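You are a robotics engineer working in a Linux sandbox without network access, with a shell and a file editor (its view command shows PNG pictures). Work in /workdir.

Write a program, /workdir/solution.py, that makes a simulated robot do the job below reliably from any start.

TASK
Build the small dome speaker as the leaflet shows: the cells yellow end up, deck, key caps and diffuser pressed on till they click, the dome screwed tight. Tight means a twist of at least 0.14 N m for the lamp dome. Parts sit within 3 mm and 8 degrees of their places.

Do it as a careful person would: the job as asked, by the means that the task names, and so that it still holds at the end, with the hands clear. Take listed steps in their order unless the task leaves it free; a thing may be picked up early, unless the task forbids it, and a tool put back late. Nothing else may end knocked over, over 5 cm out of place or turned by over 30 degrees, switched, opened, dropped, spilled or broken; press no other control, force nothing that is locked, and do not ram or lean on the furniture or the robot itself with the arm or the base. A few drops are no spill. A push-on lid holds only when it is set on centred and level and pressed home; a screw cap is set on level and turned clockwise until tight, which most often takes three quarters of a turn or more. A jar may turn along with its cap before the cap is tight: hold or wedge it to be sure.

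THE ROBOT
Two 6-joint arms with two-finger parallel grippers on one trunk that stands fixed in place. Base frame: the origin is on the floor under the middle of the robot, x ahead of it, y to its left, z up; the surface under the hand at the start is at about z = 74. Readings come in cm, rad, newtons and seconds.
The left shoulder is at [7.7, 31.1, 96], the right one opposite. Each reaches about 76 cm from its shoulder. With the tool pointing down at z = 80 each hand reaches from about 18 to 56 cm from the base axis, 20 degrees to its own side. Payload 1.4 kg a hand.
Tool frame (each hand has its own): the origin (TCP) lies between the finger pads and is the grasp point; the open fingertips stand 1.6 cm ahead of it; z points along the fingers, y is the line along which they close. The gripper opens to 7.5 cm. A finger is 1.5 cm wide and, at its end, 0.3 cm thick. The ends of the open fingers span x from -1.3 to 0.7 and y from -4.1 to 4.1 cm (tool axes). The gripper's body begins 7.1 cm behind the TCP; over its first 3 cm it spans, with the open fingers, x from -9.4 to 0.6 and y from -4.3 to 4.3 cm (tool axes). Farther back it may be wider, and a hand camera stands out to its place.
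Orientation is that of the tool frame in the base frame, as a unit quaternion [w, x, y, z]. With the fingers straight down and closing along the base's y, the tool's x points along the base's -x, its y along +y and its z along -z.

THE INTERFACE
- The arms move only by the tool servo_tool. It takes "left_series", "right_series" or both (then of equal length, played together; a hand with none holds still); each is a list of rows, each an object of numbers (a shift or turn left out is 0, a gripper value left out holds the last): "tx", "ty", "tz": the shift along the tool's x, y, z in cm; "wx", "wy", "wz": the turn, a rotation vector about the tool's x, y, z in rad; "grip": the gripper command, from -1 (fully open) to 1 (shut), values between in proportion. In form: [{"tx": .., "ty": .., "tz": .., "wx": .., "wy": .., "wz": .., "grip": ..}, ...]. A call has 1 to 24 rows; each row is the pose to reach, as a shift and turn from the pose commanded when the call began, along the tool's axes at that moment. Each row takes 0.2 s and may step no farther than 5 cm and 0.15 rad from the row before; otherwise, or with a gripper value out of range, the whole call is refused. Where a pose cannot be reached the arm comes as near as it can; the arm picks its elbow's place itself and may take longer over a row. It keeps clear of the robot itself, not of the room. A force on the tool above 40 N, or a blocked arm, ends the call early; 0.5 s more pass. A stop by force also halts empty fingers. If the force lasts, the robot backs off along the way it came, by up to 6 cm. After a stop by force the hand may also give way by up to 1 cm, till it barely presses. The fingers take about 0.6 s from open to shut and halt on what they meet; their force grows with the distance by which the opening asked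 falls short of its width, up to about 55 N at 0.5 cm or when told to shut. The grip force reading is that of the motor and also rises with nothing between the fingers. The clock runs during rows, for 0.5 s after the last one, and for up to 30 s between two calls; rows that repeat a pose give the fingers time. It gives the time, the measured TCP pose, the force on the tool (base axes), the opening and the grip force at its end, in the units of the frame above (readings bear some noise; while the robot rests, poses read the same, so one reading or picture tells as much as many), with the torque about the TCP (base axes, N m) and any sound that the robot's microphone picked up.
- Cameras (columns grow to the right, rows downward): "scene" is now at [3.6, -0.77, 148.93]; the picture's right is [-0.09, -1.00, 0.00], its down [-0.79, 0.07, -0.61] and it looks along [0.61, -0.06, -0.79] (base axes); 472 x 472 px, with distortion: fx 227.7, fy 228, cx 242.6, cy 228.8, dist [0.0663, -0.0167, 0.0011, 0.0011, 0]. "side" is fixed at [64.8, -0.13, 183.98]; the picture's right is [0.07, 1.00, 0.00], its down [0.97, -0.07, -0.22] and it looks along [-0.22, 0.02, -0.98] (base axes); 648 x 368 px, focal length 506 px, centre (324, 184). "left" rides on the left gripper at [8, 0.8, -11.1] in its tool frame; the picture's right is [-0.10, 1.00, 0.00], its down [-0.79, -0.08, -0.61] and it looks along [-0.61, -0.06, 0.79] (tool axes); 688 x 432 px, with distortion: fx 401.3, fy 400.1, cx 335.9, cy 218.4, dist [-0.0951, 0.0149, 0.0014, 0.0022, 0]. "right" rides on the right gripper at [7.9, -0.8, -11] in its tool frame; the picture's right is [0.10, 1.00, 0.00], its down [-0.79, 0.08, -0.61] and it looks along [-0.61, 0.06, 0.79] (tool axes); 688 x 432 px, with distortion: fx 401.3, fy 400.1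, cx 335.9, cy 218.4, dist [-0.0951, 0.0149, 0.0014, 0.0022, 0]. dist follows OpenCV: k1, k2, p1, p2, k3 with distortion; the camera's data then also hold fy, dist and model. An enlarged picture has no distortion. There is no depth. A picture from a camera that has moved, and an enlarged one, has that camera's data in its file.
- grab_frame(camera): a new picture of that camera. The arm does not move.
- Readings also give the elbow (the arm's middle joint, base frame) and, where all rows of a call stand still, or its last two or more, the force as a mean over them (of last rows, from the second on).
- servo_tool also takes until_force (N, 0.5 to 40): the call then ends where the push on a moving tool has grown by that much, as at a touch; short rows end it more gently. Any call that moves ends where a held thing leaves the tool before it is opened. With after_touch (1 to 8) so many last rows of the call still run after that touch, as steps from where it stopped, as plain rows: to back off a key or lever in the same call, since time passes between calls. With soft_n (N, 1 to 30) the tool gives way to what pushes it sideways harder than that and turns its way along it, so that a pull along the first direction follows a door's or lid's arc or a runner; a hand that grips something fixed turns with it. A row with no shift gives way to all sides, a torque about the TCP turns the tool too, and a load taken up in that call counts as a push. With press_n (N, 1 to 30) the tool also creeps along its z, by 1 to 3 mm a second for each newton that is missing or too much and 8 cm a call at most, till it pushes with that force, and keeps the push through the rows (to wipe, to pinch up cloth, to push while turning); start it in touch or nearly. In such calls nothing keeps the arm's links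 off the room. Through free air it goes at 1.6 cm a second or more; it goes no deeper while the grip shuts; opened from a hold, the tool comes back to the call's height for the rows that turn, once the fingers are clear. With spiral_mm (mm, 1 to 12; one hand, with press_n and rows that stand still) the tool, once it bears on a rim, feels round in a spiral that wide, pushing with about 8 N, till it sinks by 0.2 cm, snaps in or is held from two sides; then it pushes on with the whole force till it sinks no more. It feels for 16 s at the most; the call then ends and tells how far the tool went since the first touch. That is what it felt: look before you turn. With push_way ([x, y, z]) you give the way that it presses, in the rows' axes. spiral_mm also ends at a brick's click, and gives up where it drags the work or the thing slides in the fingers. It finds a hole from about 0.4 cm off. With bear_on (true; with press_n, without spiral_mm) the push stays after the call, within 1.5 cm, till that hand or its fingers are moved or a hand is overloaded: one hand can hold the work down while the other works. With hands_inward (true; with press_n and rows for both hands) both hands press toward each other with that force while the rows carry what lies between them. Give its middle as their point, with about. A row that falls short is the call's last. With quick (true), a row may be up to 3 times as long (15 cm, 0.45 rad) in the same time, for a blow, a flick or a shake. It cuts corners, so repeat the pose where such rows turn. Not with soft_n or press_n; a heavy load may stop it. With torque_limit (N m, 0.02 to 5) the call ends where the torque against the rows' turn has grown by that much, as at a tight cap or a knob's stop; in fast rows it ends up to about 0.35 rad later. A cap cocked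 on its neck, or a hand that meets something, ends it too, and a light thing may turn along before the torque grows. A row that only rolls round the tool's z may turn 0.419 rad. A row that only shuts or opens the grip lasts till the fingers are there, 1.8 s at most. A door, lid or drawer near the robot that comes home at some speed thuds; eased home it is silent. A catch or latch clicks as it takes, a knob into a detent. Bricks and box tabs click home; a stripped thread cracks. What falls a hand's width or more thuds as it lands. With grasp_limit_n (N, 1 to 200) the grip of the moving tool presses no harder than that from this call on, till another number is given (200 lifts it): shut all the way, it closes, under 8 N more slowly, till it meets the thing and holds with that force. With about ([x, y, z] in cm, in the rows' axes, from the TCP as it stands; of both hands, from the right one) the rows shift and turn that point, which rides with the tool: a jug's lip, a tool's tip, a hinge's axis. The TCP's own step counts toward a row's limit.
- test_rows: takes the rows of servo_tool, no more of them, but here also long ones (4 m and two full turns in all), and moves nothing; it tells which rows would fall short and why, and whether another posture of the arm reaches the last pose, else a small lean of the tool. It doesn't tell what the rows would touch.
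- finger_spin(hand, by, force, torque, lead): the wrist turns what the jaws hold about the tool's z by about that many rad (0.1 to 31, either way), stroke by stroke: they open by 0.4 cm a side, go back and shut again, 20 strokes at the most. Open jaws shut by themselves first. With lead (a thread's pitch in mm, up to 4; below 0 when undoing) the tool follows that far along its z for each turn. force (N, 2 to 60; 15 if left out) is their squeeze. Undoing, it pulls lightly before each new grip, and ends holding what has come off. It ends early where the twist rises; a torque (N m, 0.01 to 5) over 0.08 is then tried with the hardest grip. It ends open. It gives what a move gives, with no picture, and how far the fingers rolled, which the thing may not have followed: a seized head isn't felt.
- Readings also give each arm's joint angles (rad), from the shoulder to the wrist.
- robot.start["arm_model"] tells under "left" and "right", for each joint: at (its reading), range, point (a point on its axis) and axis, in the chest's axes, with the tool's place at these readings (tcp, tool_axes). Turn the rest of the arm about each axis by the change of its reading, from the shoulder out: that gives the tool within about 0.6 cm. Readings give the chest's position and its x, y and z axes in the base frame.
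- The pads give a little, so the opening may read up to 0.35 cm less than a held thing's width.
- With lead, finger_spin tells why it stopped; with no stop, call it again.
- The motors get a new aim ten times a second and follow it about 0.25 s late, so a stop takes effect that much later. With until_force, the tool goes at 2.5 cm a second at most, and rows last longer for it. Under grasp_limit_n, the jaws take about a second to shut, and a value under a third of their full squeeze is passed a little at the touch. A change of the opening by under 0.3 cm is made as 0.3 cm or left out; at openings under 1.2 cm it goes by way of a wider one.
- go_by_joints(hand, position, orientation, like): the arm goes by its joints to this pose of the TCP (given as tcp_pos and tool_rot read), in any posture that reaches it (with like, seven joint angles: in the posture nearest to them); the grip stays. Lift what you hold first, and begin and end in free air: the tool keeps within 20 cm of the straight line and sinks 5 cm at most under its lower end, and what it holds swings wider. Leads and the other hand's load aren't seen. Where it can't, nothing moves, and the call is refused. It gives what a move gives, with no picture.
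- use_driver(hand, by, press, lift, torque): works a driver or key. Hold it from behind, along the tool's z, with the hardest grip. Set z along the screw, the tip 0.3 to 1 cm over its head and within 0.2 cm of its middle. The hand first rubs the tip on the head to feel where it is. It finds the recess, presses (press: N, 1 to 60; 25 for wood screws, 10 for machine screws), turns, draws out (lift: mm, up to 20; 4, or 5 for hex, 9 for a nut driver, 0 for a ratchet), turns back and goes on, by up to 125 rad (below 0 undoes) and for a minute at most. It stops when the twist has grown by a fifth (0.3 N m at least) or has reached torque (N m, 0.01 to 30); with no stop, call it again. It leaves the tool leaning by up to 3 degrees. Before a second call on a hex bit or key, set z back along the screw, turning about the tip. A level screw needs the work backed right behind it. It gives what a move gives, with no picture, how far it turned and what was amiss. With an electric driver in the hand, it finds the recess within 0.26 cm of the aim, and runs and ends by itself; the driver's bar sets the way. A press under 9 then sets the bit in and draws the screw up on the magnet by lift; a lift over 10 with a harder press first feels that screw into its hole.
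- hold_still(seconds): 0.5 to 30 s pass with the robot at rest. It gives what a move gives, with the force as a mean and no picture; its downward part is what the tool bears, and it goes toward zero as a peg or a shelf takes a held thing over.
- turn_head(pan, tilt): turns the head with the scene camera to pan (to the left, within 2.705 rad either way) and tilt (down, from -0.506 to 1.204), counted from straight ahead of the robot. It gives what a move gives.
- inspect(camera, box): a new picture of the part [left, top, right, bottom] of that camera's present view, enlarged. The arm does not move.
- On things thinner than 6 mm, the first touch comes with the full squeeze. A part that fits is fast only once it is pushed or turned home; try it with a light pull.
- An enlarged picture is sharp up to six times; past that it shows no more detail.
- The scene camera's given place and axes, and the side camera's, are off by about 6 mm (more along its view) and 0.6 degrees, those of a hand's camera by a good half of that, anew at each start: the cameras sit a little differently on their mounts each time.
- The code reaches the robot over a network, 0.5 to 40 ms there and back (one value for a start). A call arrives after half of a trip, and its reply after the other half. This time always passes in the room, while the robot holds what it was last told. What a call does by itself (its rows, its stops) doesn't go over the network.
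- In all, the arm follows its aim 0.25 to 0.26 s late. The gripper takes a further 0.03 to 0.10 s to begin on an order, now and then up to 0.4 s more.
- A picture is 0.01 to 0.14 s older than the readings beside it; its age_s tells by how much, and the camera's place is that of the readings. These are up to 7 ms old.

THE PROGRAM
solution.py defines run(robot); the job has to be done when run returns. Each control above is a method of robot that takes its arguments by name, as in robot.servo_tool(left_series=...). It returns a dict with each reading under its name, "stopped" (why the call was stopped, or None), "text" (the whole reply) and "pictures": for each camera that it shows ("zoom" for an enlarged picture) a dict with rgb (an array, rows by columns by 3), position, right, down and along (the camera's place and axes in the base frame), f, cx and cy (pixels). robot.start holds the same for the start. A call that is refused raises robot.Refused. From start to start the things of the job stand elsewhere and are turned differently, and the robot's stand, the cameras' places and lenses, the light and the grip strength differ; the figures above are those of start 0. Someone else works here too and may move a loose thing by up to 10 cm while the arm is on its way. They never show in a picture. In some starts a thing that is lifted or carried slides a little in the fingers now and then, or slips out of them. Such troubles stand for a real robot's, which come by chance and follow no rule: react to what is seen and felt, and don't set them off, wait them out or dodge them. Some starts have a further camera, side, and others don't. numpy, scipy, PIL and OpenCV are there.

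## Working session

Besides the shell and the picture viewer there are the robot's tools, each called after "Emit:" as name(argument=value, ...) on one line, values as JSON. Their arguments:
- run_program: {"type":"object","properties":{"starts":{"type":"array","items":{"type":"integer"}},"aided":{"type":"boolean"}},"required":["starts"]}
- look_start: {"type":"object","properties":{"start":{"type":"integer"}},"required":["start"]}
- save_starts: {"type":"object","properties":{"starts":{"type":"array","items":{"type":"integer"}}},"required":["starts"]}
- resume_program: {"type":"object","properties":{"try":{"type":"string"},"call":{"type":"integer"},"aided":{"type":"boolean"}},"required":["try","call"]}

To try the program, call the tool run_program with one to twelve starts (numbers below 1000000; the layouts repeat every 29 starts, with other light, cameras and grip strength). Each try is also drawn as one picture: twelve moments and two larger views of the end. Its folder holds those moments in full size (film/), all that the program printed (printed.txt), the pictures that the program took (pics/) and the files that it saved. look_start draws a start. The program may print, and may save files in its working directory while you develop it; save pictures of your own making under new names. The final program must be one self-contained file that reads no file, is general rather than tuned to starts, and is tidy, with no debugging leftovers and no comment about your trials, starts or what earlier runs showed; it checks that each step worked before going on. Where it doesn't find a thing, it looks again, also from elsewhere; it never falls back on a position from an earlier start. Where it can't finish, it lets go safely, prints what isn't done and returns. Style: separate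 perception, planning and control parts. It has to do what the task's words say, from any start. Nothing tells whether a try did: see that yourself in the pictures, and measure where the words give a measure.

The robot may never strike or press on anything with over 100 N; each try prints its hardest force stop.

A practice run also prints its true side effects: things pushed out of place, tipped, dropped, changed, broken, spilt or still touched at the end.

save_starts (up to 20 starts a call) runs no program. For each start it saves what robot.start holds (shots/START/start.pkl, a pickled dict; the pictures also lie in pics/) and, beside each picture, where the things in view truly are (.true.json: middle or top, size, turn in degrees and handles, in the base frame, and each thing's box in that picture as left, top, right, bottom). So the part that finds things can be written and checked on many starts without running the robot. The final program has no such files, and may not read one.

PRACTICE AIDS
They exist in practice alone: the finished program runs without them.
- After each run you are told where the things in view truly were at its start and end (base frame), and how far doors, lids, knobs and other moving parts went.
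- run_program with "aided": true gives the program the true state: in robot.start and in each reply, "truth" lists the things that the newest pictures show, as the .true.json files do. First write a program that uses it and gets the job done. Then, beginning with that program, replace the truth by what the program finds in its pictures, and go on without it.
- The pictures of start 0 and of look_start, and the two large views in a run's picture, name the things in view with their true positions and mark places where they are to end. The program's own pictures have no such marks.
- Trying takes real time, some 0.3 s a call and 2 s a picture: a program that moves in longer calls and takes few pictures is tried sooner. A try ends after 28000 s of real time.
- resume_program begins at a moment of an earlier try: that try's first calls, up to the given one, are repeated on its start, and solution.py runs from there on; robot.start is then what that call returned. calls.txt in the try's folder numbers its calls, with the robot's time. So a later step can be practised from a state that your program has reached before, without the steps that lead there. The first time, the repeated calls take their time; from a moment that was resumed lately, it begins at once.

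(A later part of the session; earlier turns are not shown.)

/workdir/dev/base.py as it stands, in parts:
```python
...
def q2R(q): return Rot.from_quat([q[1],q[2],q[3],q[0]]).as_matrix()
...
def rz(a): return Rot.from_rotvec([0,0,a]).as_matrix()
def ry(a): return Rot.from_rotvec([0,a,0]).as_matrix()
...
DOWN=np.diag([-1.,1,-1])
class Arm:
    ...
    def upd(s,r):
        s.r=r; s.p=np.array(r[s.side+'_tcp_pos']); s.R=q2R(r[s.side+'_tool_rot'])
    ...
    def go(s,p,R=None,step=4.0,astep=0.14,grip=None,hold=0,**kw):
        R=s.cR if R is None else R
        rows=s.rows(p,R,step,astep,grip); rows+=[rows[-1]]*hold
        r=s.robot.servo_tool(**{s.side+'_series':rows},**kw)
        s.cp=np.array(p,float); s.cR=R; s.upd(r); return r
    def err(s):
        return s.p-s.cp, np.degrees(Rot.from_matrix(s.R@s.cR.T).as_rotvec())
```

View /tmp/a.png

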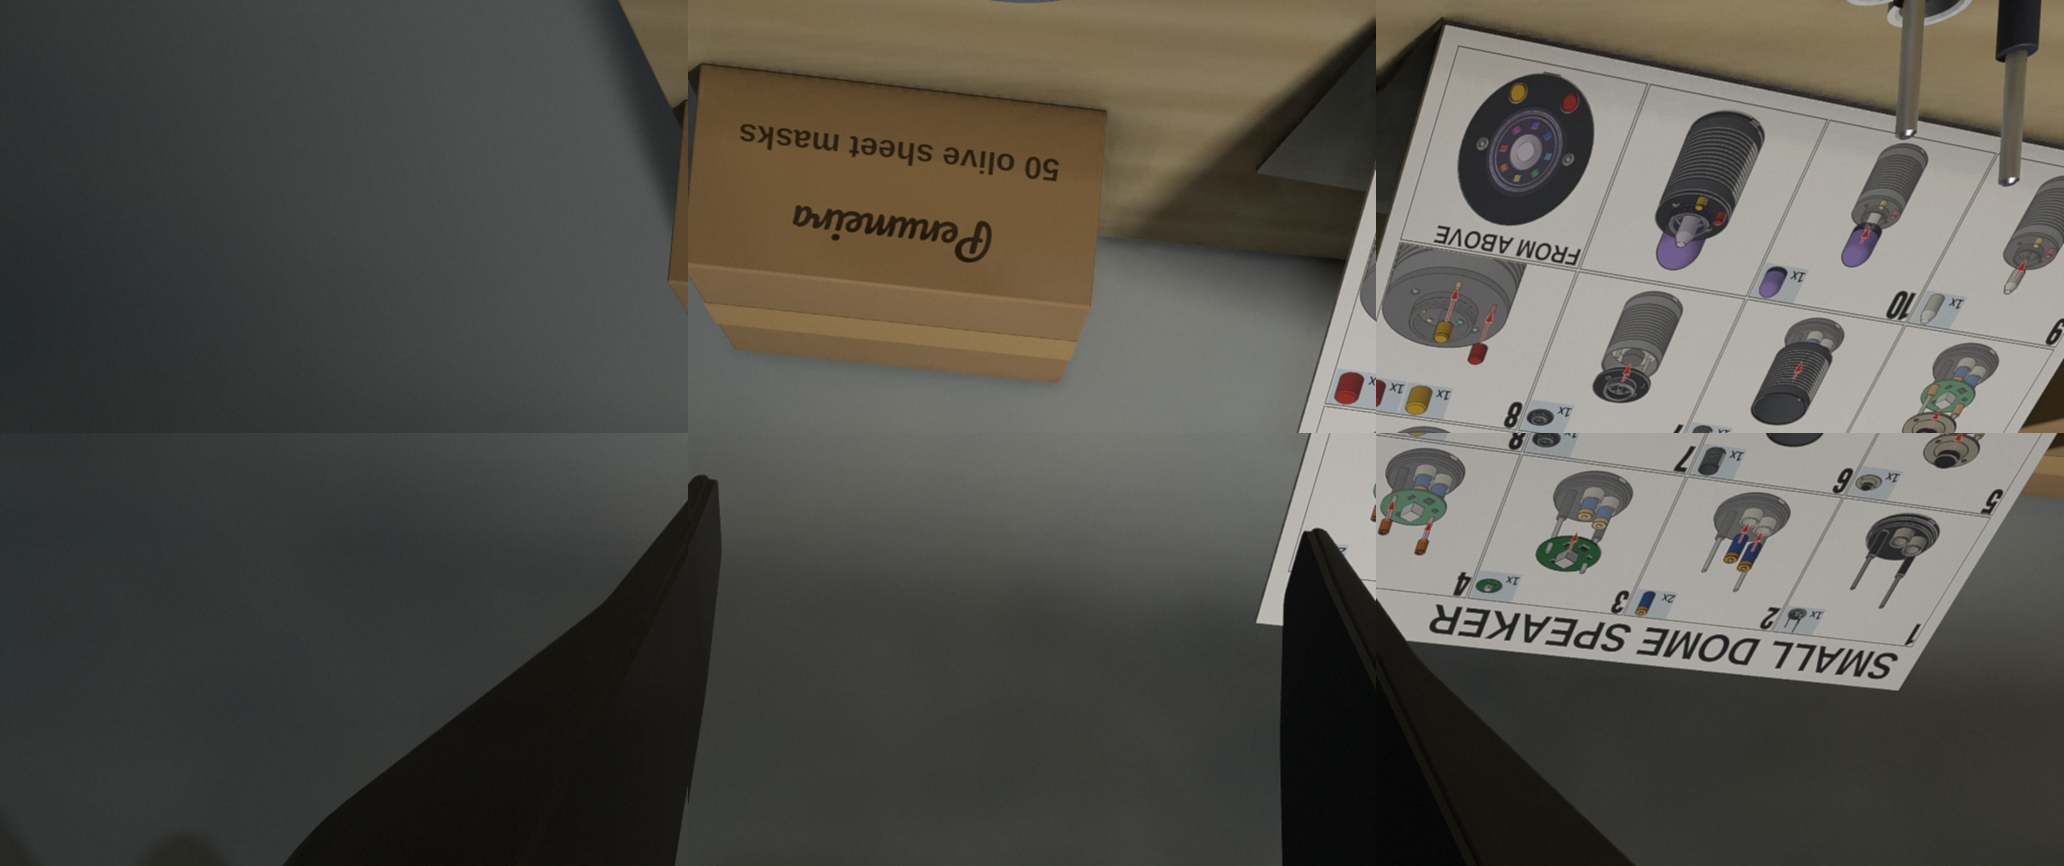

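View /workdir/runs/003_start7/pics/001_zoom.png

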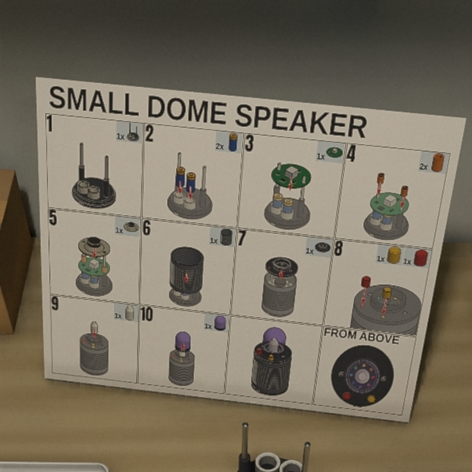

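```bash
cd /workdir; cat >> dev/base.py <<'E'
def proj(pic,P):
    d=np.asarray(P,float)-pic['position']; x=d@pic['right']/(d@pic['along']); y=d@pic['down']/(d@pic['along'])
    if 'dist' in pic:
        k1,k2,p1,p2,k3=pic['dist']; r2=x*x+y*y; g=1+k1*r2+k2*r2*r2+k3*r2**3
        x,y=x*g+2*p1*x*y+p2*(r2+2*x*x), y*g+p1*(r2+2*y*y)+2*p2*x*y
    return np.stack([pic['f']*x+pic['cx'],pic.get('fy',pic['f'])*y+pic['cy']],-1)
def zoom(robot,cam,P,w,pic=None):
    pic=pic or robot.grab_frame(camera=cam)['pictures'][cam]
    H,W=pic['rgb'].shape[:2]; u,v=proj(pic,P); h=w*H/W
    u=np.clip(u,w/2,W-w/2); v=np.clip(v,h/2,H-h/2)
    return robot.inspect(camera=cam,box=[float(u-w/2),float(v-h/2),float(u+w/2),float(v+h/2)])['pictures']['zoom']
E
cat dev/base.py > solution.py; cat >> solution.py <<'E'
def run(robot):
    L=Arm(robot,'left'); Rr=Arm(robot,'right')
    r=Rr.go([35,-25,100],DOWN@ry(-0.1)); 
    r=Rr.go([56,-6,98],DOWN@ry(-0.55)); print(r['text'], list(r['pictures']), Rr.err())
    r=robot.grab_frame(camera='right'); pic=r['pictures']['right']
    print([t for t in r['truth'] if 'leaf' in t['name']])
    for x in (60,250,440):
      for y in (0,110,220):
        r=robot.inspect(camera='right', box=[x,y,x+200,y+126])
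E
```

```text
(no output)
```

Emit:
run_program(starts=[7], aided=true)

```text
start 7: the program ran to its end; ended at 4 s after 12 calls; force stops 0; side effects: none; picture: runs/004_start7/film.png
truly, at the start (base frame, cm): speaker foot middle [57.0, -4.2, 79.2], turned 68.0 degrees; battery cell middle [44.7, 22.7, 76.1], turned -90.0 degrees; battery cell middle [44.7, 17.2, 76.1], turned -90.0 degrees; circuit board middle [54.0, 23.2, 75.1], turned -65.0 degrees; spacer sleeve middle [44.7, 33.7, 75.2], turned -90.0 degrees; spacer sleeve middle [44.7, 28.2, 75.2], turned -90.0 degrees; speaker driver middle [54.0, 35.2, 75.4], turned -120.0 degrees; grille sleeve middle [52.3, -37.2, 78.9], turned -92.0 degrees; lamp deck middle [53.0, -22.7, 75.4], turned -57.0 degrees; power key cap middle [43.7, -17.9, 74.9], turned -92.0 degrees; light key cap middle [43.5, -22.4, 74.9], turned -92.0 degrees; light diffuser middle [43.0, -39.9, 76.3], turned -92.0 degrees; lamp dome middle [44.3, -30.2, 77.6], turned -92.0 degrees; left speaker tray middle [50.5, 27.7, 74.7], turned -90.0 degrees; right speaker tray middle [49.3, -29.1, 74.7], turned -92.0 degrees
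truly, at the end (base frame, cm): speaker foot middle [57.0, -4.2, 79.2], turned 68.0 degrees; battery cell middle [44.7, 22.7, 76.1], turned -90.0 degrees; battery cell middle [44.7, 17.2, 76.1], turned -90.0 degrees; circuit board middle [54.0, 23.2, 75.1], turned -65.0 degrees; spacer sleeve middle [44.7, 33.7, 75.2], turned -90.0 degrees; spacer sleeve middle [44.7, 28.2, 75.2], turned -90.0 degrees; speaker driver middle [54.0, 35.2, 75.4], turned -120.0 degrees; grille sleeve middle [52.3, -37.2, 78.9], turned -92.0 degrees; lamp deck middle [53.0, -22.7, 75.4], turned -57.0 degrees; light diffuser middle [43.0, -39.9, 76.3], turned -92.0 degrees; lamp dome middle [44.3, -30.2, 77.6], turned -92.0 degrees; speaker leaflet middle [79.9, -0.2, 87.3], turned -98.0 degrees; right speaker tray middle [49.3, -29.1, 74.7], turned -92.0 degrees; left speaker tray middle [50.5, 27.7, 74.7], turned -90.0 degrees
clock: 3.9
left_tcp_pos: [26.11, 46.4, 96.31]
left_tool_rot: [-0.001, 0.0, 1.0, 0.005]
left_ft_force: [-0.3, 0.1, -0.2]
left_torque: [0.02, 0.0, 0.02]
left_finger_gap: 7.49
left_gripper_force: 0.0
left_joint angles: [-0.585, 0.086, 0.0, 1.803, 1.248, 1.581, -0.583]
left_elbow: [9.62, 32.4, 122.3]
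right_tcp_pos: [55.36, -6.43, 97.38]
right_tool_rot: [0.258, -0.004, 0.966, -0.002]
right_ft_force: [2.5, 0.5, -0.3]
right_torque: [0.01, 0.07, 0.04]
right_finger_gap: 7.49
right_gripper_force: 0.0
right_joint angles: [0.485, 1.04, 0.0, 0.309, 1.323, 1.808, 0.419]
right_elbow: [27.9, -18.51, 109.4]
right hand out of reach, approached as far as the arm can: row 8 (row 8: the arm can't take that pose from this posture; short by 0.5 cm and 0.0 rad)
right joints allow a turn about the tool's z of: [0.175, 0.0]
chest position: [0.02, -0.02, 96.01]
chest axes: [[1.0, 0.0, 0.0], [0.0, 1.0, 0.0], [0.0, 0.0, 1.0]]
head pan, tilt: [0.017, 1.051] [] (array([-0.64, -0.43, -0.62]), array([-0.345,  1.606,  0.379]))
[{'name': 'speaker leaflet', 'centre': [79.9, -0.2, 87.3], 'size': [42.0, 19.3, 26.5], 'yaw': -98.0, 'tilt': 0, 'foot_top_z': [74.0, 100.5]}]
```

```bash
cd /workdir; cat > dev/mont.py <<'E'
import sys,glob
from PIL import Image, ImageDraw
def mont(fs,cols,out,scale=1.0,rot=False,gain=None):
    ims=[Image.open(f).convert('RGB') for f in fs]
    w=int(max(i.width for i in ims)*scale); h=int(max(i.height for i in ims)*scale)
    W=Image.new('RGB',(w*cols,h*((len(ims)+cols-1)//cols)))
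    for k,(i,f) in enumerate(zip(ims,fs)):
        if rot: i=i.rotate(180)
        if gain: i=i.point(lambda v:int(255*(v/255)**gain))
        i=i.resize((int(i.width*scale),int(i.height*scale)),Image.LANCZOS)
        ImageDraw.Draw(i).text((3,3),f.split('/')[-1],fill=(255,255,0))
        W.paste(i,((k%cols)*w,(k//cols)*h))
    W.save(out)
if __name__=='__main__':
    import argparse
    a=argparse.ArgumentParser(); a.add_argument('fs',nargs='+'); a.add_argument('-c',type=int,default=3); a.add_argument('-s',type=float,default=1); a.add_argument('-r',action='store_true'); a.add_argument('-g',type=float,default=None); a.add_argument('-o',default='/tmp/a.png')
    a=a.parse_args(); mont(a.fs,a.c,a.o,a.s,a.r,a.g)
E
python3 dev/mont.py -r runs/004_start7/pics/*zoom.png
```

```text
(no output)
```

View /tmp/a.png

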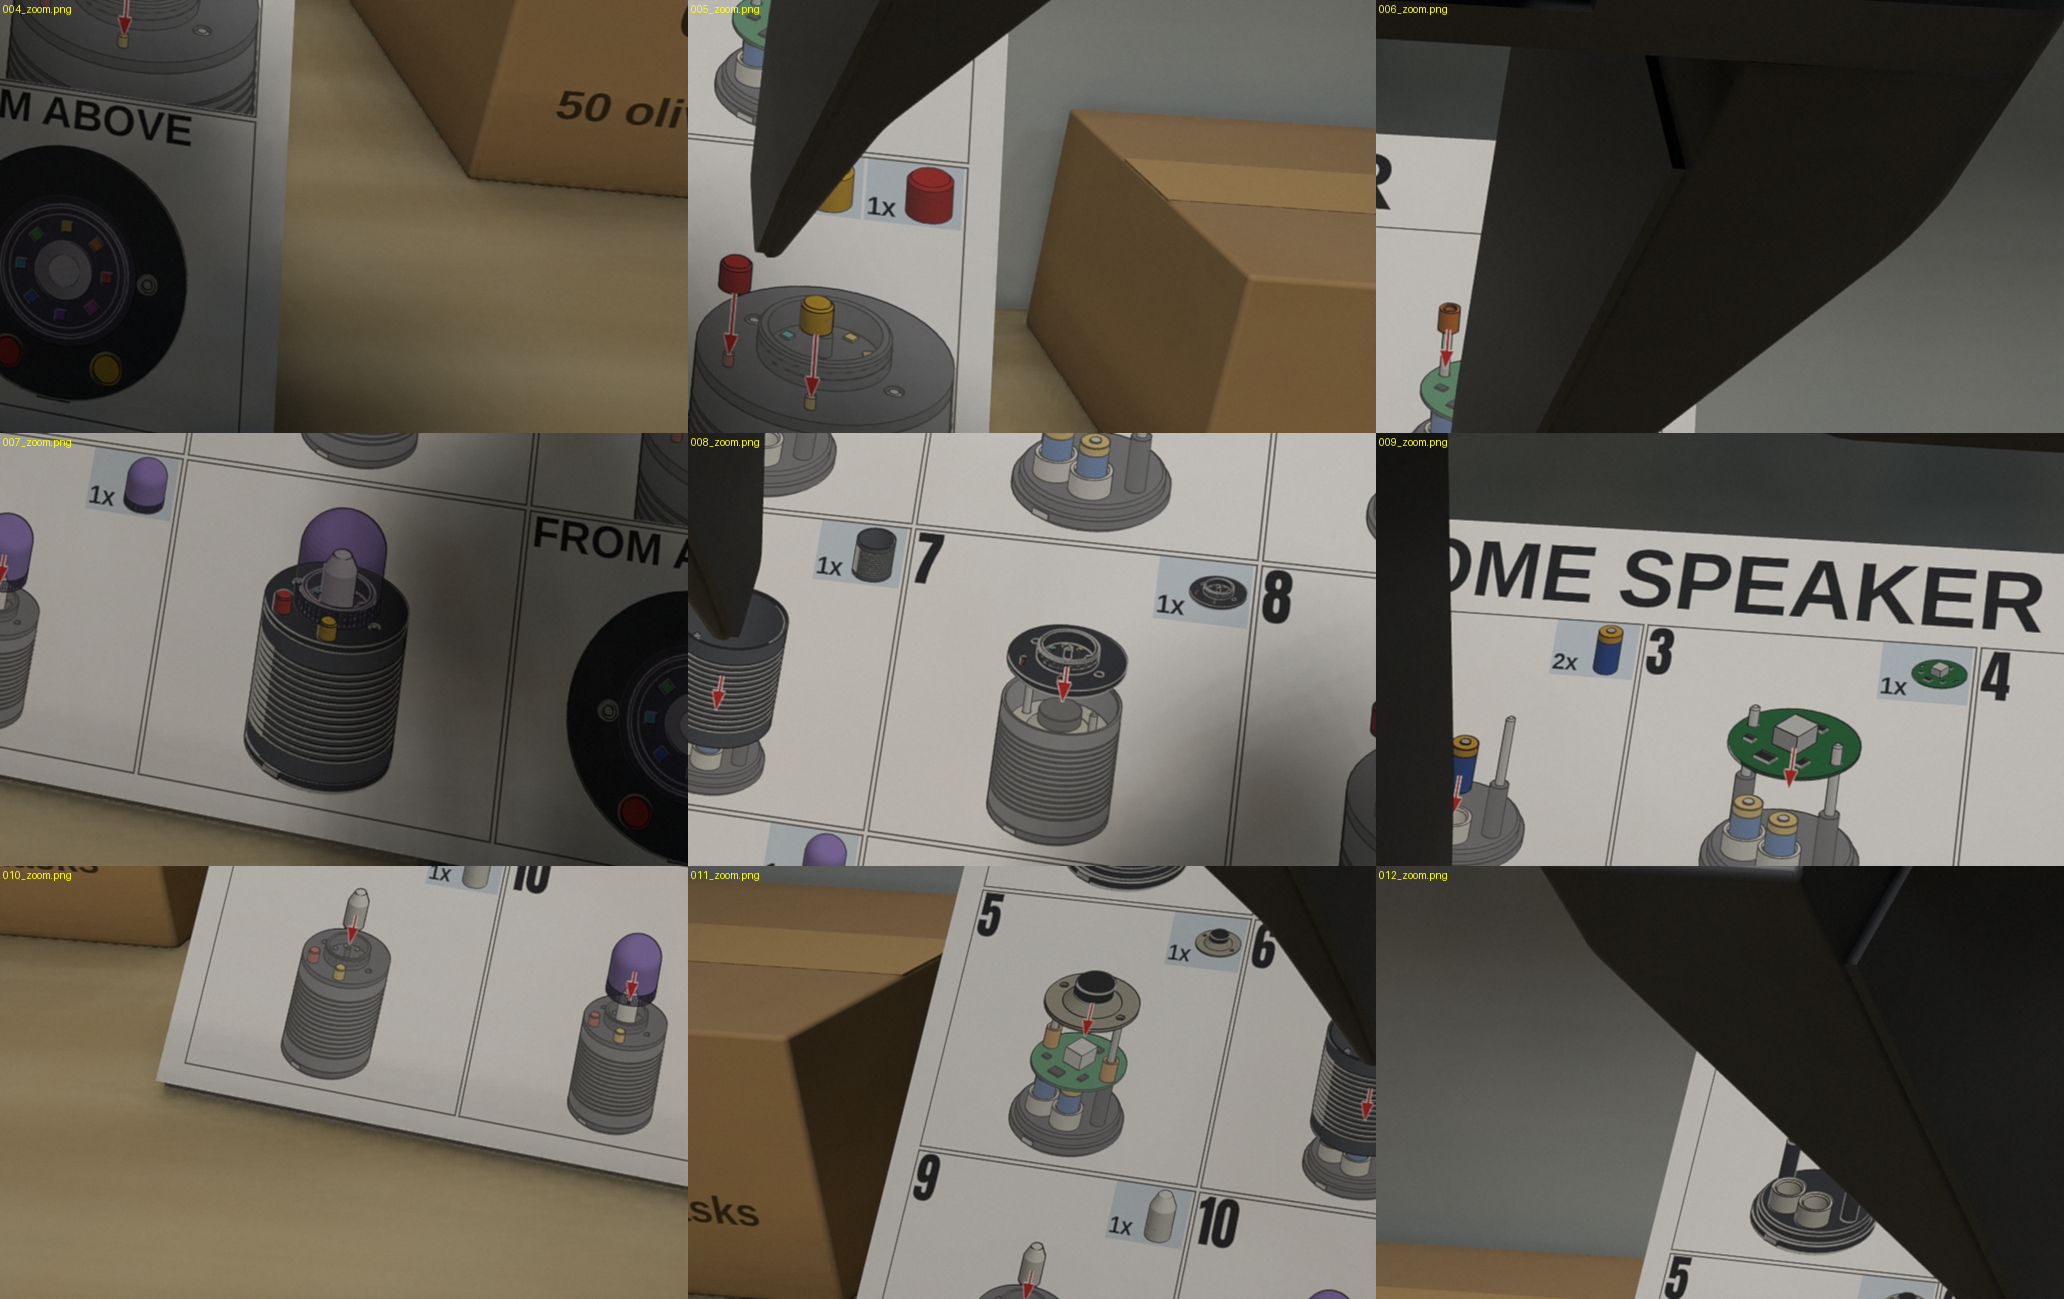

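```bash
cd /workdir; cat > dev/kin.py <<'E'
class Kin:
    J=[0,1,3,4,5,6]
    def __init__(s,start,side):
        m=start['arm_model'][side]; J=s.J
        s.at=np.array(m['at'])[J]; s.rng=np.array(m['range'])[J]
        C=np.array(start['chest axes']).T; c=np.array(start['chest position'])
        s.pt=np.array(m['point'])[J]@C.T+c; s.ax=np.array(m['axis'])[J]@C.T
        s.ax/=np.linalg.norm(s.ax,axis=1)[:,None]
        s.tcp=C@np.array(m['tcp'])+c; s.R0=Rot.from_matrix(C@np.array(m['tool_axes']).T).as_matrix()
    def fk(s,q,jac=False):
        R=np.eye(3); t=np.zeros(3); A=[];P=[]
        Rs=Rot.from_rotvec(s.ax*(q-s.at)[:,None]).as_matrix()
        for i in range(6):
            A.append(R@s.ax[i]); P.append(R@s.pt[i]+t)
            t=t+R@(s.pt[i]-Rs[i]@s.pt[i]); R=R@Rs[i]
        p=R@s.tcp+t; Rt=R@s.R0
        if not jac: return p,Rt
        A=np.array(A);P=np.array(P)
        return p,Rt,np.vstack([np.cross(A,p-P).T,A.T]),P
    def ik(s,p,R,q=None):
        if q is None:
            q=s.at.copy(); 
            d=np.array(p)-s.pt[0]; d0=s.tcp-s.pt[0]
            q[0]+=s.ax[0,2]*(np.arctan2(d[1],d[0])-np.arctan2(d0[1],d0[0])); q[1:]=[0.7,1.1,1.1,1.57,0]
        for it in range(60):
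            pp,RR,Jm,_=s.fk(q,True)
            e=np.r_[p-pp,20*Rot.from_matrix(R@RR.T).as_rotvec()]; Jm[3:]*=20
            if np.linalg.norm(e)<1e-3: break
            dq=np.linalg.solve(Jm.T@Jm+0.5*np.eye(6),Jm.T@e)
            q=np.clip(q+dq*min(1,0.4/np.abs(dq).max()),s.rng[:,0],s.rng[:,1])
        return q,np.linalg.norm(e)
def pose(yaw,tilt): return rz(yaw)@DOWN@ry(-tilt)
E
cat dev/base.py dev/kin.py > /tmp/k.py; cat >> /tmp/k.py <<'E'
st=pickle.load(open('shots/7/start.pkl','rb'))
K=Kin(st,'right')
print(K.fk(np.array([0.485, 1.04, 0.309, 1.323, 1.808, 0.419])), q2R([0.258, -0.004, 0.966, -0.002]))
for z in (76,86,92):
  for tilt in (0,10,20,30,40):
    out=[]
    for r in range(20,72,1):
        q,e=K.ik(np.array([6.+r,-30,z]),pose(0,np.radians(tilt)))
        if e<0.01 and q[2]>0.45 and q[3]<1.5: out.append(r)
    print(z,tilt,out[0],out[-1])
for P in ([32,0,86],[36,0,86],[40,0,86],[36,-8,86]):
  for tilt in (0,15,30):
    out=[]
    for yaw in range(-120,210,5):
        q,e=K.ik(np.array(P),pose(np.radians(yaw),np.radians(tilt)))
        if e<0.01 and q[2]>0.45 and q[3]<1.5: out.append(yaw)
    print(P,tilt,out[:1],out[-1:],len(out))
E
python3 /tmp/k.py
```

```text
(array([55.351, -6.503, 97.418]), array([[-0.867, -0.007,  0.499],
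       [-0.009,  1.   , -0.003],
       [-0.499, -0.007, -0.867]])) [[-0.867 -0.007  0.499]
 [-0.009  1.    -0.002]
 [-0.499 -0.006 -0.867]]
76 0 20 48
76 10 20 53
76 20 20 57
76 30 20 61
76 40 23 65
86 0 20 47
86 10 20 51
86 20 20 55
86 30 20 59
86 40 20 64
92 0 20 43
92 10 20 48
92 20 20 53
92 30 20 57
92 40 20 62
[32, 0, 86] 0 [-70] [170] 49
[32, 0, 86] 15 [-65] [165] 47
[32, 0, 86] 30 [-55] [155] 43
[36, 0, 86] 0 [-75] [165] 49
[36, 0, 86] 15 [-70] [160] 47
[36, 0, 86] 30 [-60] [150] 43
[40, 0, 86] 0 [-80] [160] 49
[40, 0, 86] 15 [-75] [155] 47
[40, 0, 86] 30 [-65] [150] 44
[36, -8, 86] 0 [-85] [160] 50
[36, -8, 86] 15 [-80] [150] 47
[36, -8, 86] 30 [-70] [140] 43
```

```bash
cd /workdir; cat dev/base.py dev/kin.py > solution.py; cat >> solution.py <<'E'
def run(robot):
    A=Arm(robot,'right'); K=Kin(robot.start,'right')
    def show(tag):
        q,_=K.ik(A.cp,A.cR); qm=np.array(A.r['right_joint angles'])[K.J]
        print(tag,'%.1f'%A.r['clock'],A.p,*A.err(),'dq',(qm-q)*1000,'F',A.r['right_ft_force'],A.r['right_torque'])
    show('start')
    A.go([32,-25,98],pose(0.3,0.2)); show('a')
    P=np.array([34,-2,86.]); R=pose(0.8,0.25)
    A.go(P,R); show('b')
    A.upd(robot.hold_still(seconds=1.0)); show('still')
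    A.upd(robot.hold_still(seconds=3.0)); show('still')
    for ax in range(3):
        for sg in (1,-1):
            for i in range(7):
                P=P.copy(); P[ax]+=0.15*sg; A.go(P,R); show('%d %+d'%(ax,sg))
    for ax in range(3):
        for sg in (1,-1):
            Q=P.copy(); Q[ax]+=3*sg; A.go(Q,R); show('out'); A.go(P,R); show('back %d %+d'%(ax,sg))
    print(A.r['text'])
E
```

```text
(no output)
```

Emit:
run_program(starts=[7])

```text
start 7: the program ran to its end; ended at 49 s after 58 calls; force stops 0; side effects: none; picture: runs/005_start7/film.png
truly, at the start (base frame, cm): speaker foot middle [57.0, -4.2, 79.2], turned 68.0 degrees; battery cell middle [44.7, 22.7, 76.1], turned -90.0 degrees; battery cell middle [44.7, 17.2, 76.1], turned -90.0 degrees; circuit board middle [54.0, 23.2, 75.1], turned -65.0 degrees; spacer sleeve middle [44.7, 33.7, 75.2], turned -90.0 degrees; spacer sleeve middle [44.7, 28.2, 75.2], turned -90.0 degrees; speaker driver middle [54.0, 35.2, 75.4], turned -120.0 degrees; grille sleeve middle [52.3, -37.2, 78.9], turned -92.0 degrees; lamp deck middle [53.0, -22.7, 75.4], turned -57.0 degrees; power key cap middle [43.7, -17.9, 74.9], turned -92.0 degrees; light key cap middle [43.5, -22.4, 74.9], turned -92.0 degrees; light diffuser middle [43.0, -39.9, 76.3], turned -92.0 degrees; lamp dome middle [44.3, -30.2, 77.6], turned -92.0 degrees; left speaker tray middle [50.5, 27.7, 74.7], turned -90.0 degrees; right speaker tray middle [49.3, -29.1, 74.7], turned -92.0 degrees
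truly, at the end (base frame, cm): speaker foot middle [57.0, -4.2, 79.2], turned 68.0 degrees; battery cell middle [44.7, 22.7, 76.1], turned -90.0 degrees; battery cell middle [44.7, 17.2, 76.1], turned -90.0 degrees; circuit board middle [54.0, 23.2, 75.1], turned -65.0 degrees; spacer sleeve middle [44.7, 33.7, 75.2], turned -90.0 degrees; spacer sleeve middle [44.7, 28.2, 75.2], turned -90.0 degrees; speaker driver middle [54.0, 35.2, 75.4], turned -120.0 degrees; grille sleeve middle [52.3, -37.2, 78.9], turned -92.0 degrees; lamp deck middle [53.0, -22.7, 75.4], turned -57.0 degrees; light diffuser middle [43.0, -39.9, 76.3], turned -92.0 degrees; lamp dome middle [44.3, -30.2, 77.6], turned -92.0 degrees; right speaker tray middle [49.3, -29.1, 74.7], turned -92.0 degrees; left speaker tray middle [50.5, 27.7, 74.7], turned -90.0 degrees
q [-2.501  9.    -3.593  3.739 -1.283 -2.61 ] F [3.5, 2.8, -0.3] [-0.03, 0.06, 0.04]
out 42.1 [30.92 -2.09 85.83] [-0.08 -0.09 -0.17] [-0.236  0.375  0.073] dq [-1.852  4.562  0.249  2.141 -3.22  -3.211] F [3.1, 2.0, 0.7] [0.0, 0.05, 0.03]
back 0 -1 42.8 [33.82 -2.06 86.11] [-0.18 -0.06  0.11] [-0.049 -0.286 -0.183] dq [  2.499 -11.     12.407  -5.261   5.717   4.39 ] F [-3.3, -2.6, -0.9] [0.04, -0.03, -0.06]
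out 43.5 [33.99  0.85 85.95] [-0.01 -0.15 -0.05] [ 0.103 -0.099 -0.046] dq [-3.077 -7.06  13.566 -9.486  0.207 -2.615] F [-1.7, -3.8, -0.9] [0.02, 0.02, 0.07]
back 1 +1 44.3 [33.93 -1.93 85.7 ] [-0.07  0.07 -0.3 ] [-0.485  0.162 -0.225] dq [ 2.499 10.    -3.593  1.739  5.717  4.39 ] F [2.8, 3.2, 0.4] [-0.03, 0.04, -0.04]
out 45.0 [33.88 -4.96 85.91] [-0.12  0.04 -0.09] [-0.59   0.118 -0.238] dq [ 4.771  6.601 -6.783  8.763  6.625  6.92 ] F [3.3, 2.1, 0.0] [-0.08, 0.01, 0.0]
back 1 -1 45.8 [33.94 -2.06 86.02] [-0.06 -0.06  0.02] [ 0.103 -0.099 -0.046] dq [-1.501 -7.     8.407 -5.261 -0.283 -0.61 ] F [-4.1, -4.2, -0.8] [0.05, -0.04, 0.05]
out 46.5 [33.79 -2.12 88.53] [-0.21 -0.12 -0.47] [-0.281  0.48   0.079] dq [ 0.502  4.124 11.736 -5.696 -1.285 -0.609] F [0.0, -0.7, -1.5] [0.06, -0.03, 0.07]
back 2 +1 47.2 [34.04 -2.01 86.26] [ 0.04 -0.01  0.26] [ 0.221 -0.049 -0.138] dq [-2.501 -7.    -3.593  5.739 -1.283  1.39 ] F [-2.6, -2.7, 1.0] [-0.03, 0.03, -0.03]
out 48.0 [33.87 -1.93 83.26] [-0.13  0.07  0.26] [ 0.163  0.05  -0.027] dq [ 2.499 -8.098  1.199  5.046 -1.283  1.39 ] F [0.2, 0.5, 1.4] [-0.06, 0.06, 0.01]
back 2 -1 48.7 [33.77 -2.15 85.56] [-0.23 -0.15 -0.44] [-0.273  0.499 -0.07 ] dq [ 0.499  3.    12.407 -7.261 -1.283  1.39 ] F [-0.7, 0.0, -1.7] [0.05, -0.02, 0.05]
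clock: 48.7
left_tcp_pos: [26.12, 46.41, 96.31]
left_tool_rot: [-0.001, 0.0, 1.0, 0.005]
left_ft_force: [-0.1, 0.6, 0.6]
left_torque: [-0.05, 0.0, 0.04]
left_finger_gap: 7.49
left_gripper_force: 0.1
left_joint angles: [-0.585, 0.086, 0.0, 1.803, 1.248, 1.581, -0.583]
left_elbow: [9.61, 32.39, 122.3]
right_tcp_pos: [33.77, -2.15, 85.56]
right_tool_rot: [0.11, -0.386, 0.915, 0.048]
right_ft_force: [-0.7, 0.0, -1.7]
right_torque: [0.05, -0.02, 0.05]
right_finger_gap: 7.49
right_gripper_force: 0.1
right_joint angles: [0.787, 0.49, 0.0, 1.7, 0.71, 1.566, -0.012]
right_elbow: [16.2, -19.8, 119.3]
right joints allow a turn about the tool's z of: [2.094, -2.094]
chest position: [0.02, -0.02, 96.01]
chest axes: [[1.0, 0.0, 0.0], [0.0, 1.0, 0.0], [0.0, 0.0, 1.0]]
head pan, tilt: [0.017, 1.051]
```

```bash
cd /workdir; cat $(ls -d runs/* | tail -1)/printed.txt
```

```text
start 0.0 [ 26.2  -46.03 101.26] [0. 0. 0.] [0. 0. 0.] dq [-0.36   2.566 -2.555  1.15   0.952  0.03 ] F [-0.2, 0.1, 0.2] [0.02, 0.02, 0.01]
a 1.8 [ 31.9  -25.04  98.08] [-0.1  -0.04  0.08] [0.282 0.231 0.425] dq [ -5.435  -1.257  -2.967   6.322  -6.905 -10.189] F [-1.6, -1.0, -1.3] [0.01, 0.05, 0.03]
b 3.7 [33.8  -2.11 85.96] [-0.2  -0.11 -0.04] [-0.106  0.214 -0.445] dq [-1.501 -5.     7.407  1.739 -0.283  6.39 ] F [-2.9, -4.3, -0.8] [0.06, -0.01, 0.04]
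still 5.2 [33.85 -2.06 86.01] [-0.15 -0.06  0.01] [ 0.035  0.135 -0.289] dq [-1.501 -4.     5.407 -0.261 -1.283  6.39 ] F [-1.4, -2.4, -0.5] [-0.05, 0.0, 0.0]
still 8.8 [33.86 -2.05 86.01] [-0.14 -0.05  0.01] [ 0.035  0.135 -0.289] dq [ 0.499 -4.     5.407 -0.261 -0.283  6.39 ] F [-0.9, 0.0, 0.1] [0.02, 0.0, -0.02]
0 +1 9.5 [34.01 -2.01 85.96] [-0.14 -0.01 -0.04] [ 0.035  0.135 -0.289] dq [ 0.162 -1.791  4.189 -0.263 -0.624  5.971] F [-1.6, -1.5, 0.0] [0.03, -0.02, 0.0]
0 +1 10.2 [34.09 -1.89 85.99] [-0.21  0.11 -0.01] [ 0.072  0.012 -0.145] dq [ 3.811 -2.598  5.01  -2.288  1.031  6.537] F [-3.6, -3.2, -0.6] [-0.03, 0.0, 0.01]
0 +1 11.0 [34.33 -1.87 86.04] [-0.12  0.13  0.04] [ 0.116 -0.093 -0.151] dq [ 3.446 -2.421  1.868 -2.336  0.683  5.09 ] F [-2.2, -2.1, -0.6] [0.05, -0.03, 0.01]
0 +1 11.7 [34.43 -1.91 86.03] [-0.17  0.09  0.03] [ 0.116 -0.093 -0.151] dq [ 4.067 -5.261  5.765 -2.407  1.331  6.63 ] F [-1.9, -1.6, -0.8] [0.02, 0.01, -0.03]
0 +1 12.5 [34.62 -1.95 86.03] [-0.13  0.05  0.03] [ 0.116 -0.093 -0.151] dq [ 1.673 -5.117  6.7   -4.502  1.976  3.156] F [-1.0, -0.8, -0.4] [0.02, -0.01, -0.04]
0 +1 13.2 [34.78 -1.86 85.97] [-0.12  0.14 -0.03] [-0.002 -0.143 -0.059] dq [ 4.266 -1.99   3.673 -5.62   2.617  4.668] F [-3.7, -3.6, -1.6] [0.01, 0.01, 0.01]
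0 +1 13.9 [34.89 -1.9  85.96] [-0.16  0.1  -0.04] [ 0.043 -0.247 -0.065] dq [ 2.846 -3.879  8.686 -7.762  3.255  5.167] F [-0.8, -1.1, 0.0] [0.0, -0.01, -0.04]
0 -1 14.7 [34.88 -1.9  85.97] [-0.02  0.1  -0.03] [ 0.043 -0.247 -0.065] dq [ 0.266  0.01   2.673 -5.62   2.617  2.668] F [-1.4, -0.3, 0.6] [-0.02, -0.02, 0.0]
0 -1 15.4 [34.75 -1.82 85.96] [ 0.    0.18 -0.04] [ 0.14  -0.222  0.098] dq [ 3.673  3.883 -3.3   -3.502  2.976  2.156] F [2.3, 2.3, 0.4] [-0.03, 0.02, 0.03]
0 -1 16.2 [34.73 -1.88 85.91] [ 0.13  0.12 -0.09] [-0.059 -0.044  0.051] dq [-0.933  5.739 -6.235  0.593  1.331 -0.37 ] F [1.1, 1.5, -0.7] [0.03, 0.01, 0.03]
0 -1 16.9 [34.46 -2.05 85.72] [ 0.01 -0.05 -0.28] [-0.401  0.182  0.042] dq [-1.554  9.579 -3.132  0.664  0.683 -1.91 ] F [1.1, 1.2, 0.8] [-0.03, -0.01, -0.01]
0 -1 17.6 [34.37 -2.04 85.77] [ 0.07 -0.04 -0.23] [-0.297  0.226  0.055] dq [-3.189  9.402 -5.99   2.712  1.031 -2.463] F [2.0, 2.3, -0.6] [0.0, 0.04, 0.02]
0 -1 18.4 [34.14 -2.02 85.79] [-0.01 -0.02 -0.21] [-0.297  0.226  0.055] dq [-1.838  8.209 -5.811  4.737  0.376 -1.029] F [1.1, 1.8, -0.7] [-0.04, 0.0, 0.02]
0 -1 19.1 [33.98 -1.97 85.86] [-0.02  0.03 -0.14] [-0.297  0.226  0.055] dq [-1.501  7.    -6.593  5.739 -0.283 -0.61 ] F [1.8, 0.8, -0.6] [-0.02, 0.03, 0.03]
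1 +1 19.9 [33.94 -1.94 85.84] [-0.06 -0.09 -0.16] [-0.223  0.381 -0.031] dq [-2.16   3.207 -0.809  3.755 -0.94  -1.186] F [-0.7, 0.7, -0.1] [0.02, 0.05, -0.01]
1 +1 20.6 [33.83 -1.83 85.83] [-0.17 -0.13 -0.17] [-0.223  0.381 -0.031] dq [-0.805  1.398  5.013  1.748 -1.595 -0.749] F [-0.4, 0.0, 0.1] [-0.01, 0.0, 0.04]
1 +1 21.3 [33.83 -1.74 85.9 ] [-0.17 -0.19 -0.1 ] [-0.179  0.276 -0.037] dq [-2.436 -2.427  8.873 -0.283 -2.245 -1.298] F [-0.9, -0.7, -0.3] [0.01, 0.01, 0.04]
1 +1 22.1 [33.99 -1.53 85.99] [-0.01 -0.13 -0.01] [ 0.014  0.111 -0.035] dq [-5.052 -5.268  5.771 -2.337 -2.893 -3.833] F [2.5, 0.8, -0.2] [0.0, 0.02, 0.03]
1 +1 22.8 [33.95 -1.44 86.02] [-0.05 -0.19  0.02] [ 0.014  0.111 -0.035] dq [-3.655 -7.126 10.708 -3.414 -3.537 -4.355] F [-0.3, -1.3, 0.2] [0.02, 0.0, 0.02]
1 +1 23.6 [34.02 -1.21 86.  ] [ 0.02 -0.11  0.  ] [ 0.163  0.05  -0.027] dq [-4.244 -6.     7.683 -3.515 -4.177 -3.864] F [-1.8, -3.0, -1.8] [0.05, 0.01, 0.03]
1 +1 24.3 [34.   -0.99 86.02] [ 0.   -0.04  0.02] [ 0.312 -0.01  -0.02 ] dq [-3.819 -3.892  6.697 -3.64  -4.814 -2.359] F [-0.8, -0.8, -0.1] [0.02, 0.0, 0.02]
1 -1 25.0 [34.01 -1.01 86.03] [0.01 0.09 0.03] [ 0.312 -0.01  -0.02 ] dq [-1.244 -0.     0.683 -1.515 -4.177  0.136] F [0.1, 0.5, 0.6] [0.0, 0.01, -0.01]
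1 -1 25.8 [33.97 -1.11 85.96] [-0.03  0.14 -0.04] [ 0.119  0.155 -0.022] dq [ 1.345  3.874 -3.292  0.586 -3.537  2.645] F [0.6, -0.4, 0.7] [0.02, 0.03, 0.02]
1 -1 26.5 [33.91 -1.29 85.84] [-0.09  0.11 -0.16] [-0.03   0.216 -0.029] dq [ 0.948  5.732 -4.229  2.663 -2.893  3.167] F [1.3, -0.5, 0.9] [0.0, 0.01, 0.0]
1 -1 27.3 [33.8  -1.49 85.76] [-0.2   0.06 -0.24] [-0.124  0.438 -0.062] dq [ 1.564  5.573 -0.127  2.717 -2.245  5.702] F [2.3, 2.2, 0.0] [0.04, 0.05, -0.02]
1 -1 28.0 [33.78 -1.6  85.82] [-0.22  0.1  -0.18] [-0.124  0.438 -0.062] dq [ 4.195  4.398  1.013  2.748 -1.595  5.251] F [3.5, 4.3, 0.0] [-0.02, 0.05, -0.01]
1 -1 28.8 [33.83 -1.67 85.86] [-0.17  0.18 -0.14] [-0.08   0.333 -0.068] dq [ 2.84   6.207 -5.809  4.755 -0.94   7.814] F [0.7, 1.4, 0.9] [-0.02, 0.01, 0.02]
1 -1 29.5 [33.81 -1.89 85.83] [-0.19  0.11 -0.17] [-0.229  0.394 -0.076] dq [ 4.499  7.    -3.593  3.739 -0.283  6.39 ] F [0.5, 1.5, -0.6] [0.0, 0.03, -0.02]
2 +1 30.2 [33.84 -1.91 85.86] [-0.16  0.09 -0.29] [-0.229  0.394 -0.076] dq [ 2.499  9.022 -0.316 -1.56  -0.283  6.39 ] F [0.5, -0.1, -0.7] [-0.02, -0.01, 0.0]
2 +1 31.0 [33.84 -1.9  85.98] [-0.16  0.1  -0.32] [-0.171  0.295 -0.186] dq [ 4.499  6.016  2.996 -4.867 -0.283  6.39 ] F [-0.1, 1.3, -0.5] [-0.03, -0.01, 0.0]
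2 +1 31.7 [33.77 -1.95 86.04] [-0.23  0.05 -0.41] [-0.229  0.394 -0.076] dq [ 2.499  5.983  6.345 -5.182 -0.283  6.39 ] F [0.4, 0.2, -0.8] [0.02, 0.01, -0.03]
2 +1 32.4 [33.76 -1.97 86.18] [-0.24  0.03 -0.42] [-0.273  0.499 -0.07 ] dq [ 2.499  7.922  4.728 -3.505 -0.283  6.39 ] F [-1.6, -0.3, -3.1] [0.07, -0.03, -0.05]
2 +1 33.2 [33.7  -1.99 86.27] [-0.3   0.01 -0.48] [-0.378  0.454 -0.083] dq [ 2.499  5.833  8.148 -3.836 -0.283  6.39 ] F [-0.9, 0.3, -1.1] [0.02, -0.02, -0.02]
2 +1 33.9 [33.82 -1.89 86.5 ] [-0.18  0.11 -0.4 ] [-0.229  0.394 -0.076] dq [ 2.499  9.716  1.603 -2.174 -0.283  6.39 ] F [-1.1, 0.4, -0.8] [0.01, -0.03, 0.01]
2 +1 34.7 [33.82 -1.99 86.61] [-0.18  0.01 -0.44] [-0.229  0.394 -0.076] dq [ 2.499  8.571  5.094 -4.521 -0.283  4.39 ] F [-0.1, -0.5, -0.1] [-0.01, -0.01, 0.0]
2 -1 35.4 [33.8  -1.97 86.6 ] [-0.2   0.03 -0.3 ] [-0.229  0.394 -0.076] dq [ 2.499  6.716  1.603 -0.174 -0.283  4.39 ] F [0.9, 0.9, 0.4] [-0.03, 0.04, 0.03]
2 -1 36.1 [33.82 -1.99 86.6 ] [-0.18  0.01 -0.15] [-0.229  0.394 -0.076] dq [ 2.499  4.833 -1.852  5.164 -0.283  4.39 ] F [0.2, 0.5, -0.1] [0.02, -0.01, -0.04]
2 -1 36.9 [33.87 -1.9  86.61] [-0.13  0.1   0.01] [-0.022  0.234 -0.178] dq [ 2.499  2.922 -4.272  5.495 -0.283  4.39 ] F [0.1, 0.5, 0.0] [-0.01, 0.01, 0.01]
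2 -1 37.6 [33.88 -1.93 86.42] [-0.12  0.07 -0.03] [-0.022  0.234 -0.178] dq [ 2.499  0.983 -1.655  3.818 -0.283  4.39 ] F [0.0, 1.1, 0.9] [0.0, 0.05, 0.0]
2 -1 38.4 [33.87 -1.91 86.4 ] [-0.13  0.09  0.1 ] [ 0.028  0.117 -0.14 ] dq [ 2.499 -0.984 -2.004  5.133 -0.283  4.39 ] F [-0.2, 0.9, 0.0] [-0.06, 0.05, -0.02]
2 -1 39.1 [33.89 -1.93 86.26] [-0.11  0.07  0.11] [ 0.028  0.117 -0.14 ] dq [ 0.499 -2.978 -0.316  3.44  -0.283  4.39 ] F [-2.4, -1.1, 0.3] [0.02, 0.02, -0.02]
2 -1 39.8 [33.93 -1.86 86.22] [-0.07  0.14  0.22] [ 0.221 -0.049 -0.138] dq [ 2.499 -5.    -3.593  5.739 -0.283  4.39 ] F [-0.8, 0.6, 0.2] [0.0, 0.01, -0.04]
out 40.6 [36.86 -2.04 86.04] [-0.14 -0.04  0.04] [-0.093 -0.182 -0.177] dq [ 2.155 -7.024  9.531 -2.822  5.238  3.477] F [-4.3, -3.5, 0.0] [0.06, -0.05, -0.04]
back 0 +1 41.3 [33.99 -2.08 85.78] [-0.01 -0.08 -0.22] [-0.341  0.331  0.06 ] dq [-2.501  9.    -3.593  3.739 -1.283 -2.61 ] F [3.5, 2.8, -0.3] [-0.03, 0.06, 0.04]
out 42.1 [30.92 -2.09 85.83] [-0.08 -0.09 -0.17] [-0.236  0.375  0.073] dq [-1.852  4.562  0.249  2.141 -3.22  -3.211] F [3.1, 2.0, 0.7] [0.0, 0.05, 0.03]
back 0 -1 42.8 [33.82 -2.06 86.11] [-0.18 -0.06  0.11] [-0.049 -0.286 -0.183] dq [  2.499 -11.     12.407  -5.261   5.717   4.39 ] F [-3.3, -2.6, -0.9] [0.04, -0.03, -0.06]
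out 43.5 [33.99  0.85 85.95] [-0.01 -0.15 -0.05] [ 0.103 -0.099 -0.046] dq [-3.077 -7.06  13.566 -9.486  0.207 -2.615] F [-1.7, -3.8, -0.9] [0.02, 0.02, 0.07]
back 1 +1 44.3 [33.93 -1.93 85.7 ] [-0.07  0.07 -0.3 ] [-0.485  0.162 -0.225] dq [ 2.499 10.    -3.593  1.739  5.717  4.39 ] F [2.8, 3.2, 0.4] [-0.03, 0.04, -0.04]
out 45.0 [33.88 -4.96 85.91] [-0.12  0.04 -0.09] [-0.59   0.118 -0.238] dq [ 4.771  6.601 -6.783  8.763  6.625  6.92 ] F [3.3, 2.1, 0.0] [-0.08, 0.01, 0.0]
back 1 -1 45.8 [33.94 -2.06 86.02] [-0.06 -0.06  0.02] [ 0.103 -0.099 -0.046] dq [-1.501 -7.     8.407 -5.261 -0.283 -0.61 ] F [-4.1, -4.2, -0.8] [0.05, -0.04, 0.05]
out 46.5 [33.79 -2.12 88.53] [-0.21 -0.12 -0.47] [-0.281  0.48   0.079] dq [ 0.502  4.124 11.736 -5.696 -1.285 -0.609] F [0.0, -0.7, -1.5] [0.06, -0.03, 0.07]
back 2 +1 47.2 [34.04 -2.01 86.26] [ 0.04 -0.01  0.26] [ 0.221 -0.049 -0.138] dq [-2.501 -7.    -3.593  5.739 -1.283  1.39 ] F [-2.6, -2.7, 1.0] [-0.03, 0.03, -0.03]
out 48.0 [33.87 -1.93 83.26] [-0.13  0.07  0.26] [ 0.163  0.05  -0.027] dq [ 2.499 -8.098  1.199  5.046 -1.283  1.39 ] F [0.2, 0.5, 1.4] [-0.06, 0.06, 0.01]
back 2 -1 48.7 [33.77 -2.15 85.56] [-0.23 -0.15 -0.44] [-0.273  0.499 -0.07 ] dq [ 0.499  3.    12.407 -7.261 -1.283  1.39 ] F [-0.7, 0.0, -1.7] [0.05, -0.02, 0.05]
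clock: 48.7
left_tcp_pos: [26.12, 46.41, 96.31]
left_tool_rot: [-0.001, 0.0, 1.0, 0.005]
left_ft_force: [-0.1, 0.6, 0.6]
left_torque: [-0.05, 0.0, 0.04]
left_finger_gap: 7.49
left_gripper_force: 0.1
left_joint angles: [-0.585, 0.086, 0.0, 1.803, 1.248, 1.581, -0.583]
left_elbow: [9.61, 32.39, 122.3]
right_tcp_pos: [33.77, -2.15, 85.56]
right_tool_rot: [0.11, -0.386, 0.915, 0.048]
right_ft_force: [-0.7, 0.0, -1.7]
right_torque: [0.05, -0.02, 0.05]
right_finger_gap: 7.49
right_gripper_force: 0.1
right_joint angles: [0.787, 0.49, 0.0, 1.7, 0.71, 1.566, -0.012]
right_elbow: [16.2, -19.8, 119.3]
right joints allow a turn about the tool's z of: [2.094, -2.094]
chest position: [0.02, -0.02, 96.01]
chest axes: [[1.0, 0.0, 0.0], [0.0, 1.0, 0.0], [0.0, 0.0, 1.0]]
head pan, tilt: [0.017, 1.051]
```

```bash
cd /workdir; cat >> dev/kin.py <<'E'
CAMP={'left':np.array([8,0.8,-11.1]),'right':np.array([7.9,-0.8,-11.])}
def lookpose(side,P,yaw,tilt,ang,dist):
    """tool pose so that P is seen at ang from tool z, dist from the camera"""
    R=pose(yaw,tilt); d=np.array([-np.sin(ang),0,np.cos(ang)])*dist+CAMP[side]*[1,0,1]
    return np.array(P)-R@d,R
E
cat dev/base.py dev/kin.py > solution.py; cat >> solution.py <<'E'
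def run(robot):
    arms={s:Arm(robot,s) for s in('left','right')}; Ks={s:Kin(robot.start,s) for s in arms}
    T={}
    for t in robot.start['truth']: T.setdefault(t['name'],[]).append(t)
    log=[]; D=np.radians
    def view(side,name,yaw,tilt,ang,dist,size,dz=0):
        A=arms[side]; P=np.array(T[name][0]['centre'])+[0,0,dz]
        p,R=lookpose(side,P,D(yaw),D(tilt),D(ang),dist)
        q,e=Ks[side].ik(p,R)
        if e>0.01 or q[2]<0.4: print('unreach',side,name,yaw,tilt,p,q); return
        cam=p+R@CAMP[side]
        print(side,name,p,cam)
        hi=max(A.cp[2],p[2],88)
        A.go([A.cp[0],A.cp[1],hi]); A.go([p[0],p[1],hi],R); A.go(p,R,hold=4)
        r=robot.grab_frame(camera=side); pic=r['pictures'][side]
        z=zoom(robot,side,P,min(680,401*size/dist*1.6),pic)
        log.append(dict(side=side,name=name,pic=pic,zoom=z,truth=r['truth'],q=A.r[side+'_joint angles'],p=A.p,R=A.R))
    for n,sz in(('circuit board',9),('speaker driver',9),('battery cell',5),('spacer sleeve',4)):
        view('left',n,0,0,18,22,sz); view('left',n,-25,25,35,20,sz); view('left',n,30,15,20,20,sz)
    arms['left'].go([28,43,96],pose(0,0))
    for n,sz in(('lamp deck',10),('power key cap',4),('lamp dome',9),('light diffuser',6)):
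        view('right',n,0,0,18,24,sz); view('right',n,25,25,35,22,sz)
    view('right','grille sleeve',0,10,18,24,14); view('right','grille sleeve',10,25,35,25,14)
    for yaw in(0,35,70):
        view('right','speaker foot',yaw,5,18,24,13); view('right','speaker foot',yaw,28,35,24,13)
    pickle.dump(log,open('log.pkl','wb'))
E
```

```text
(no output)
```

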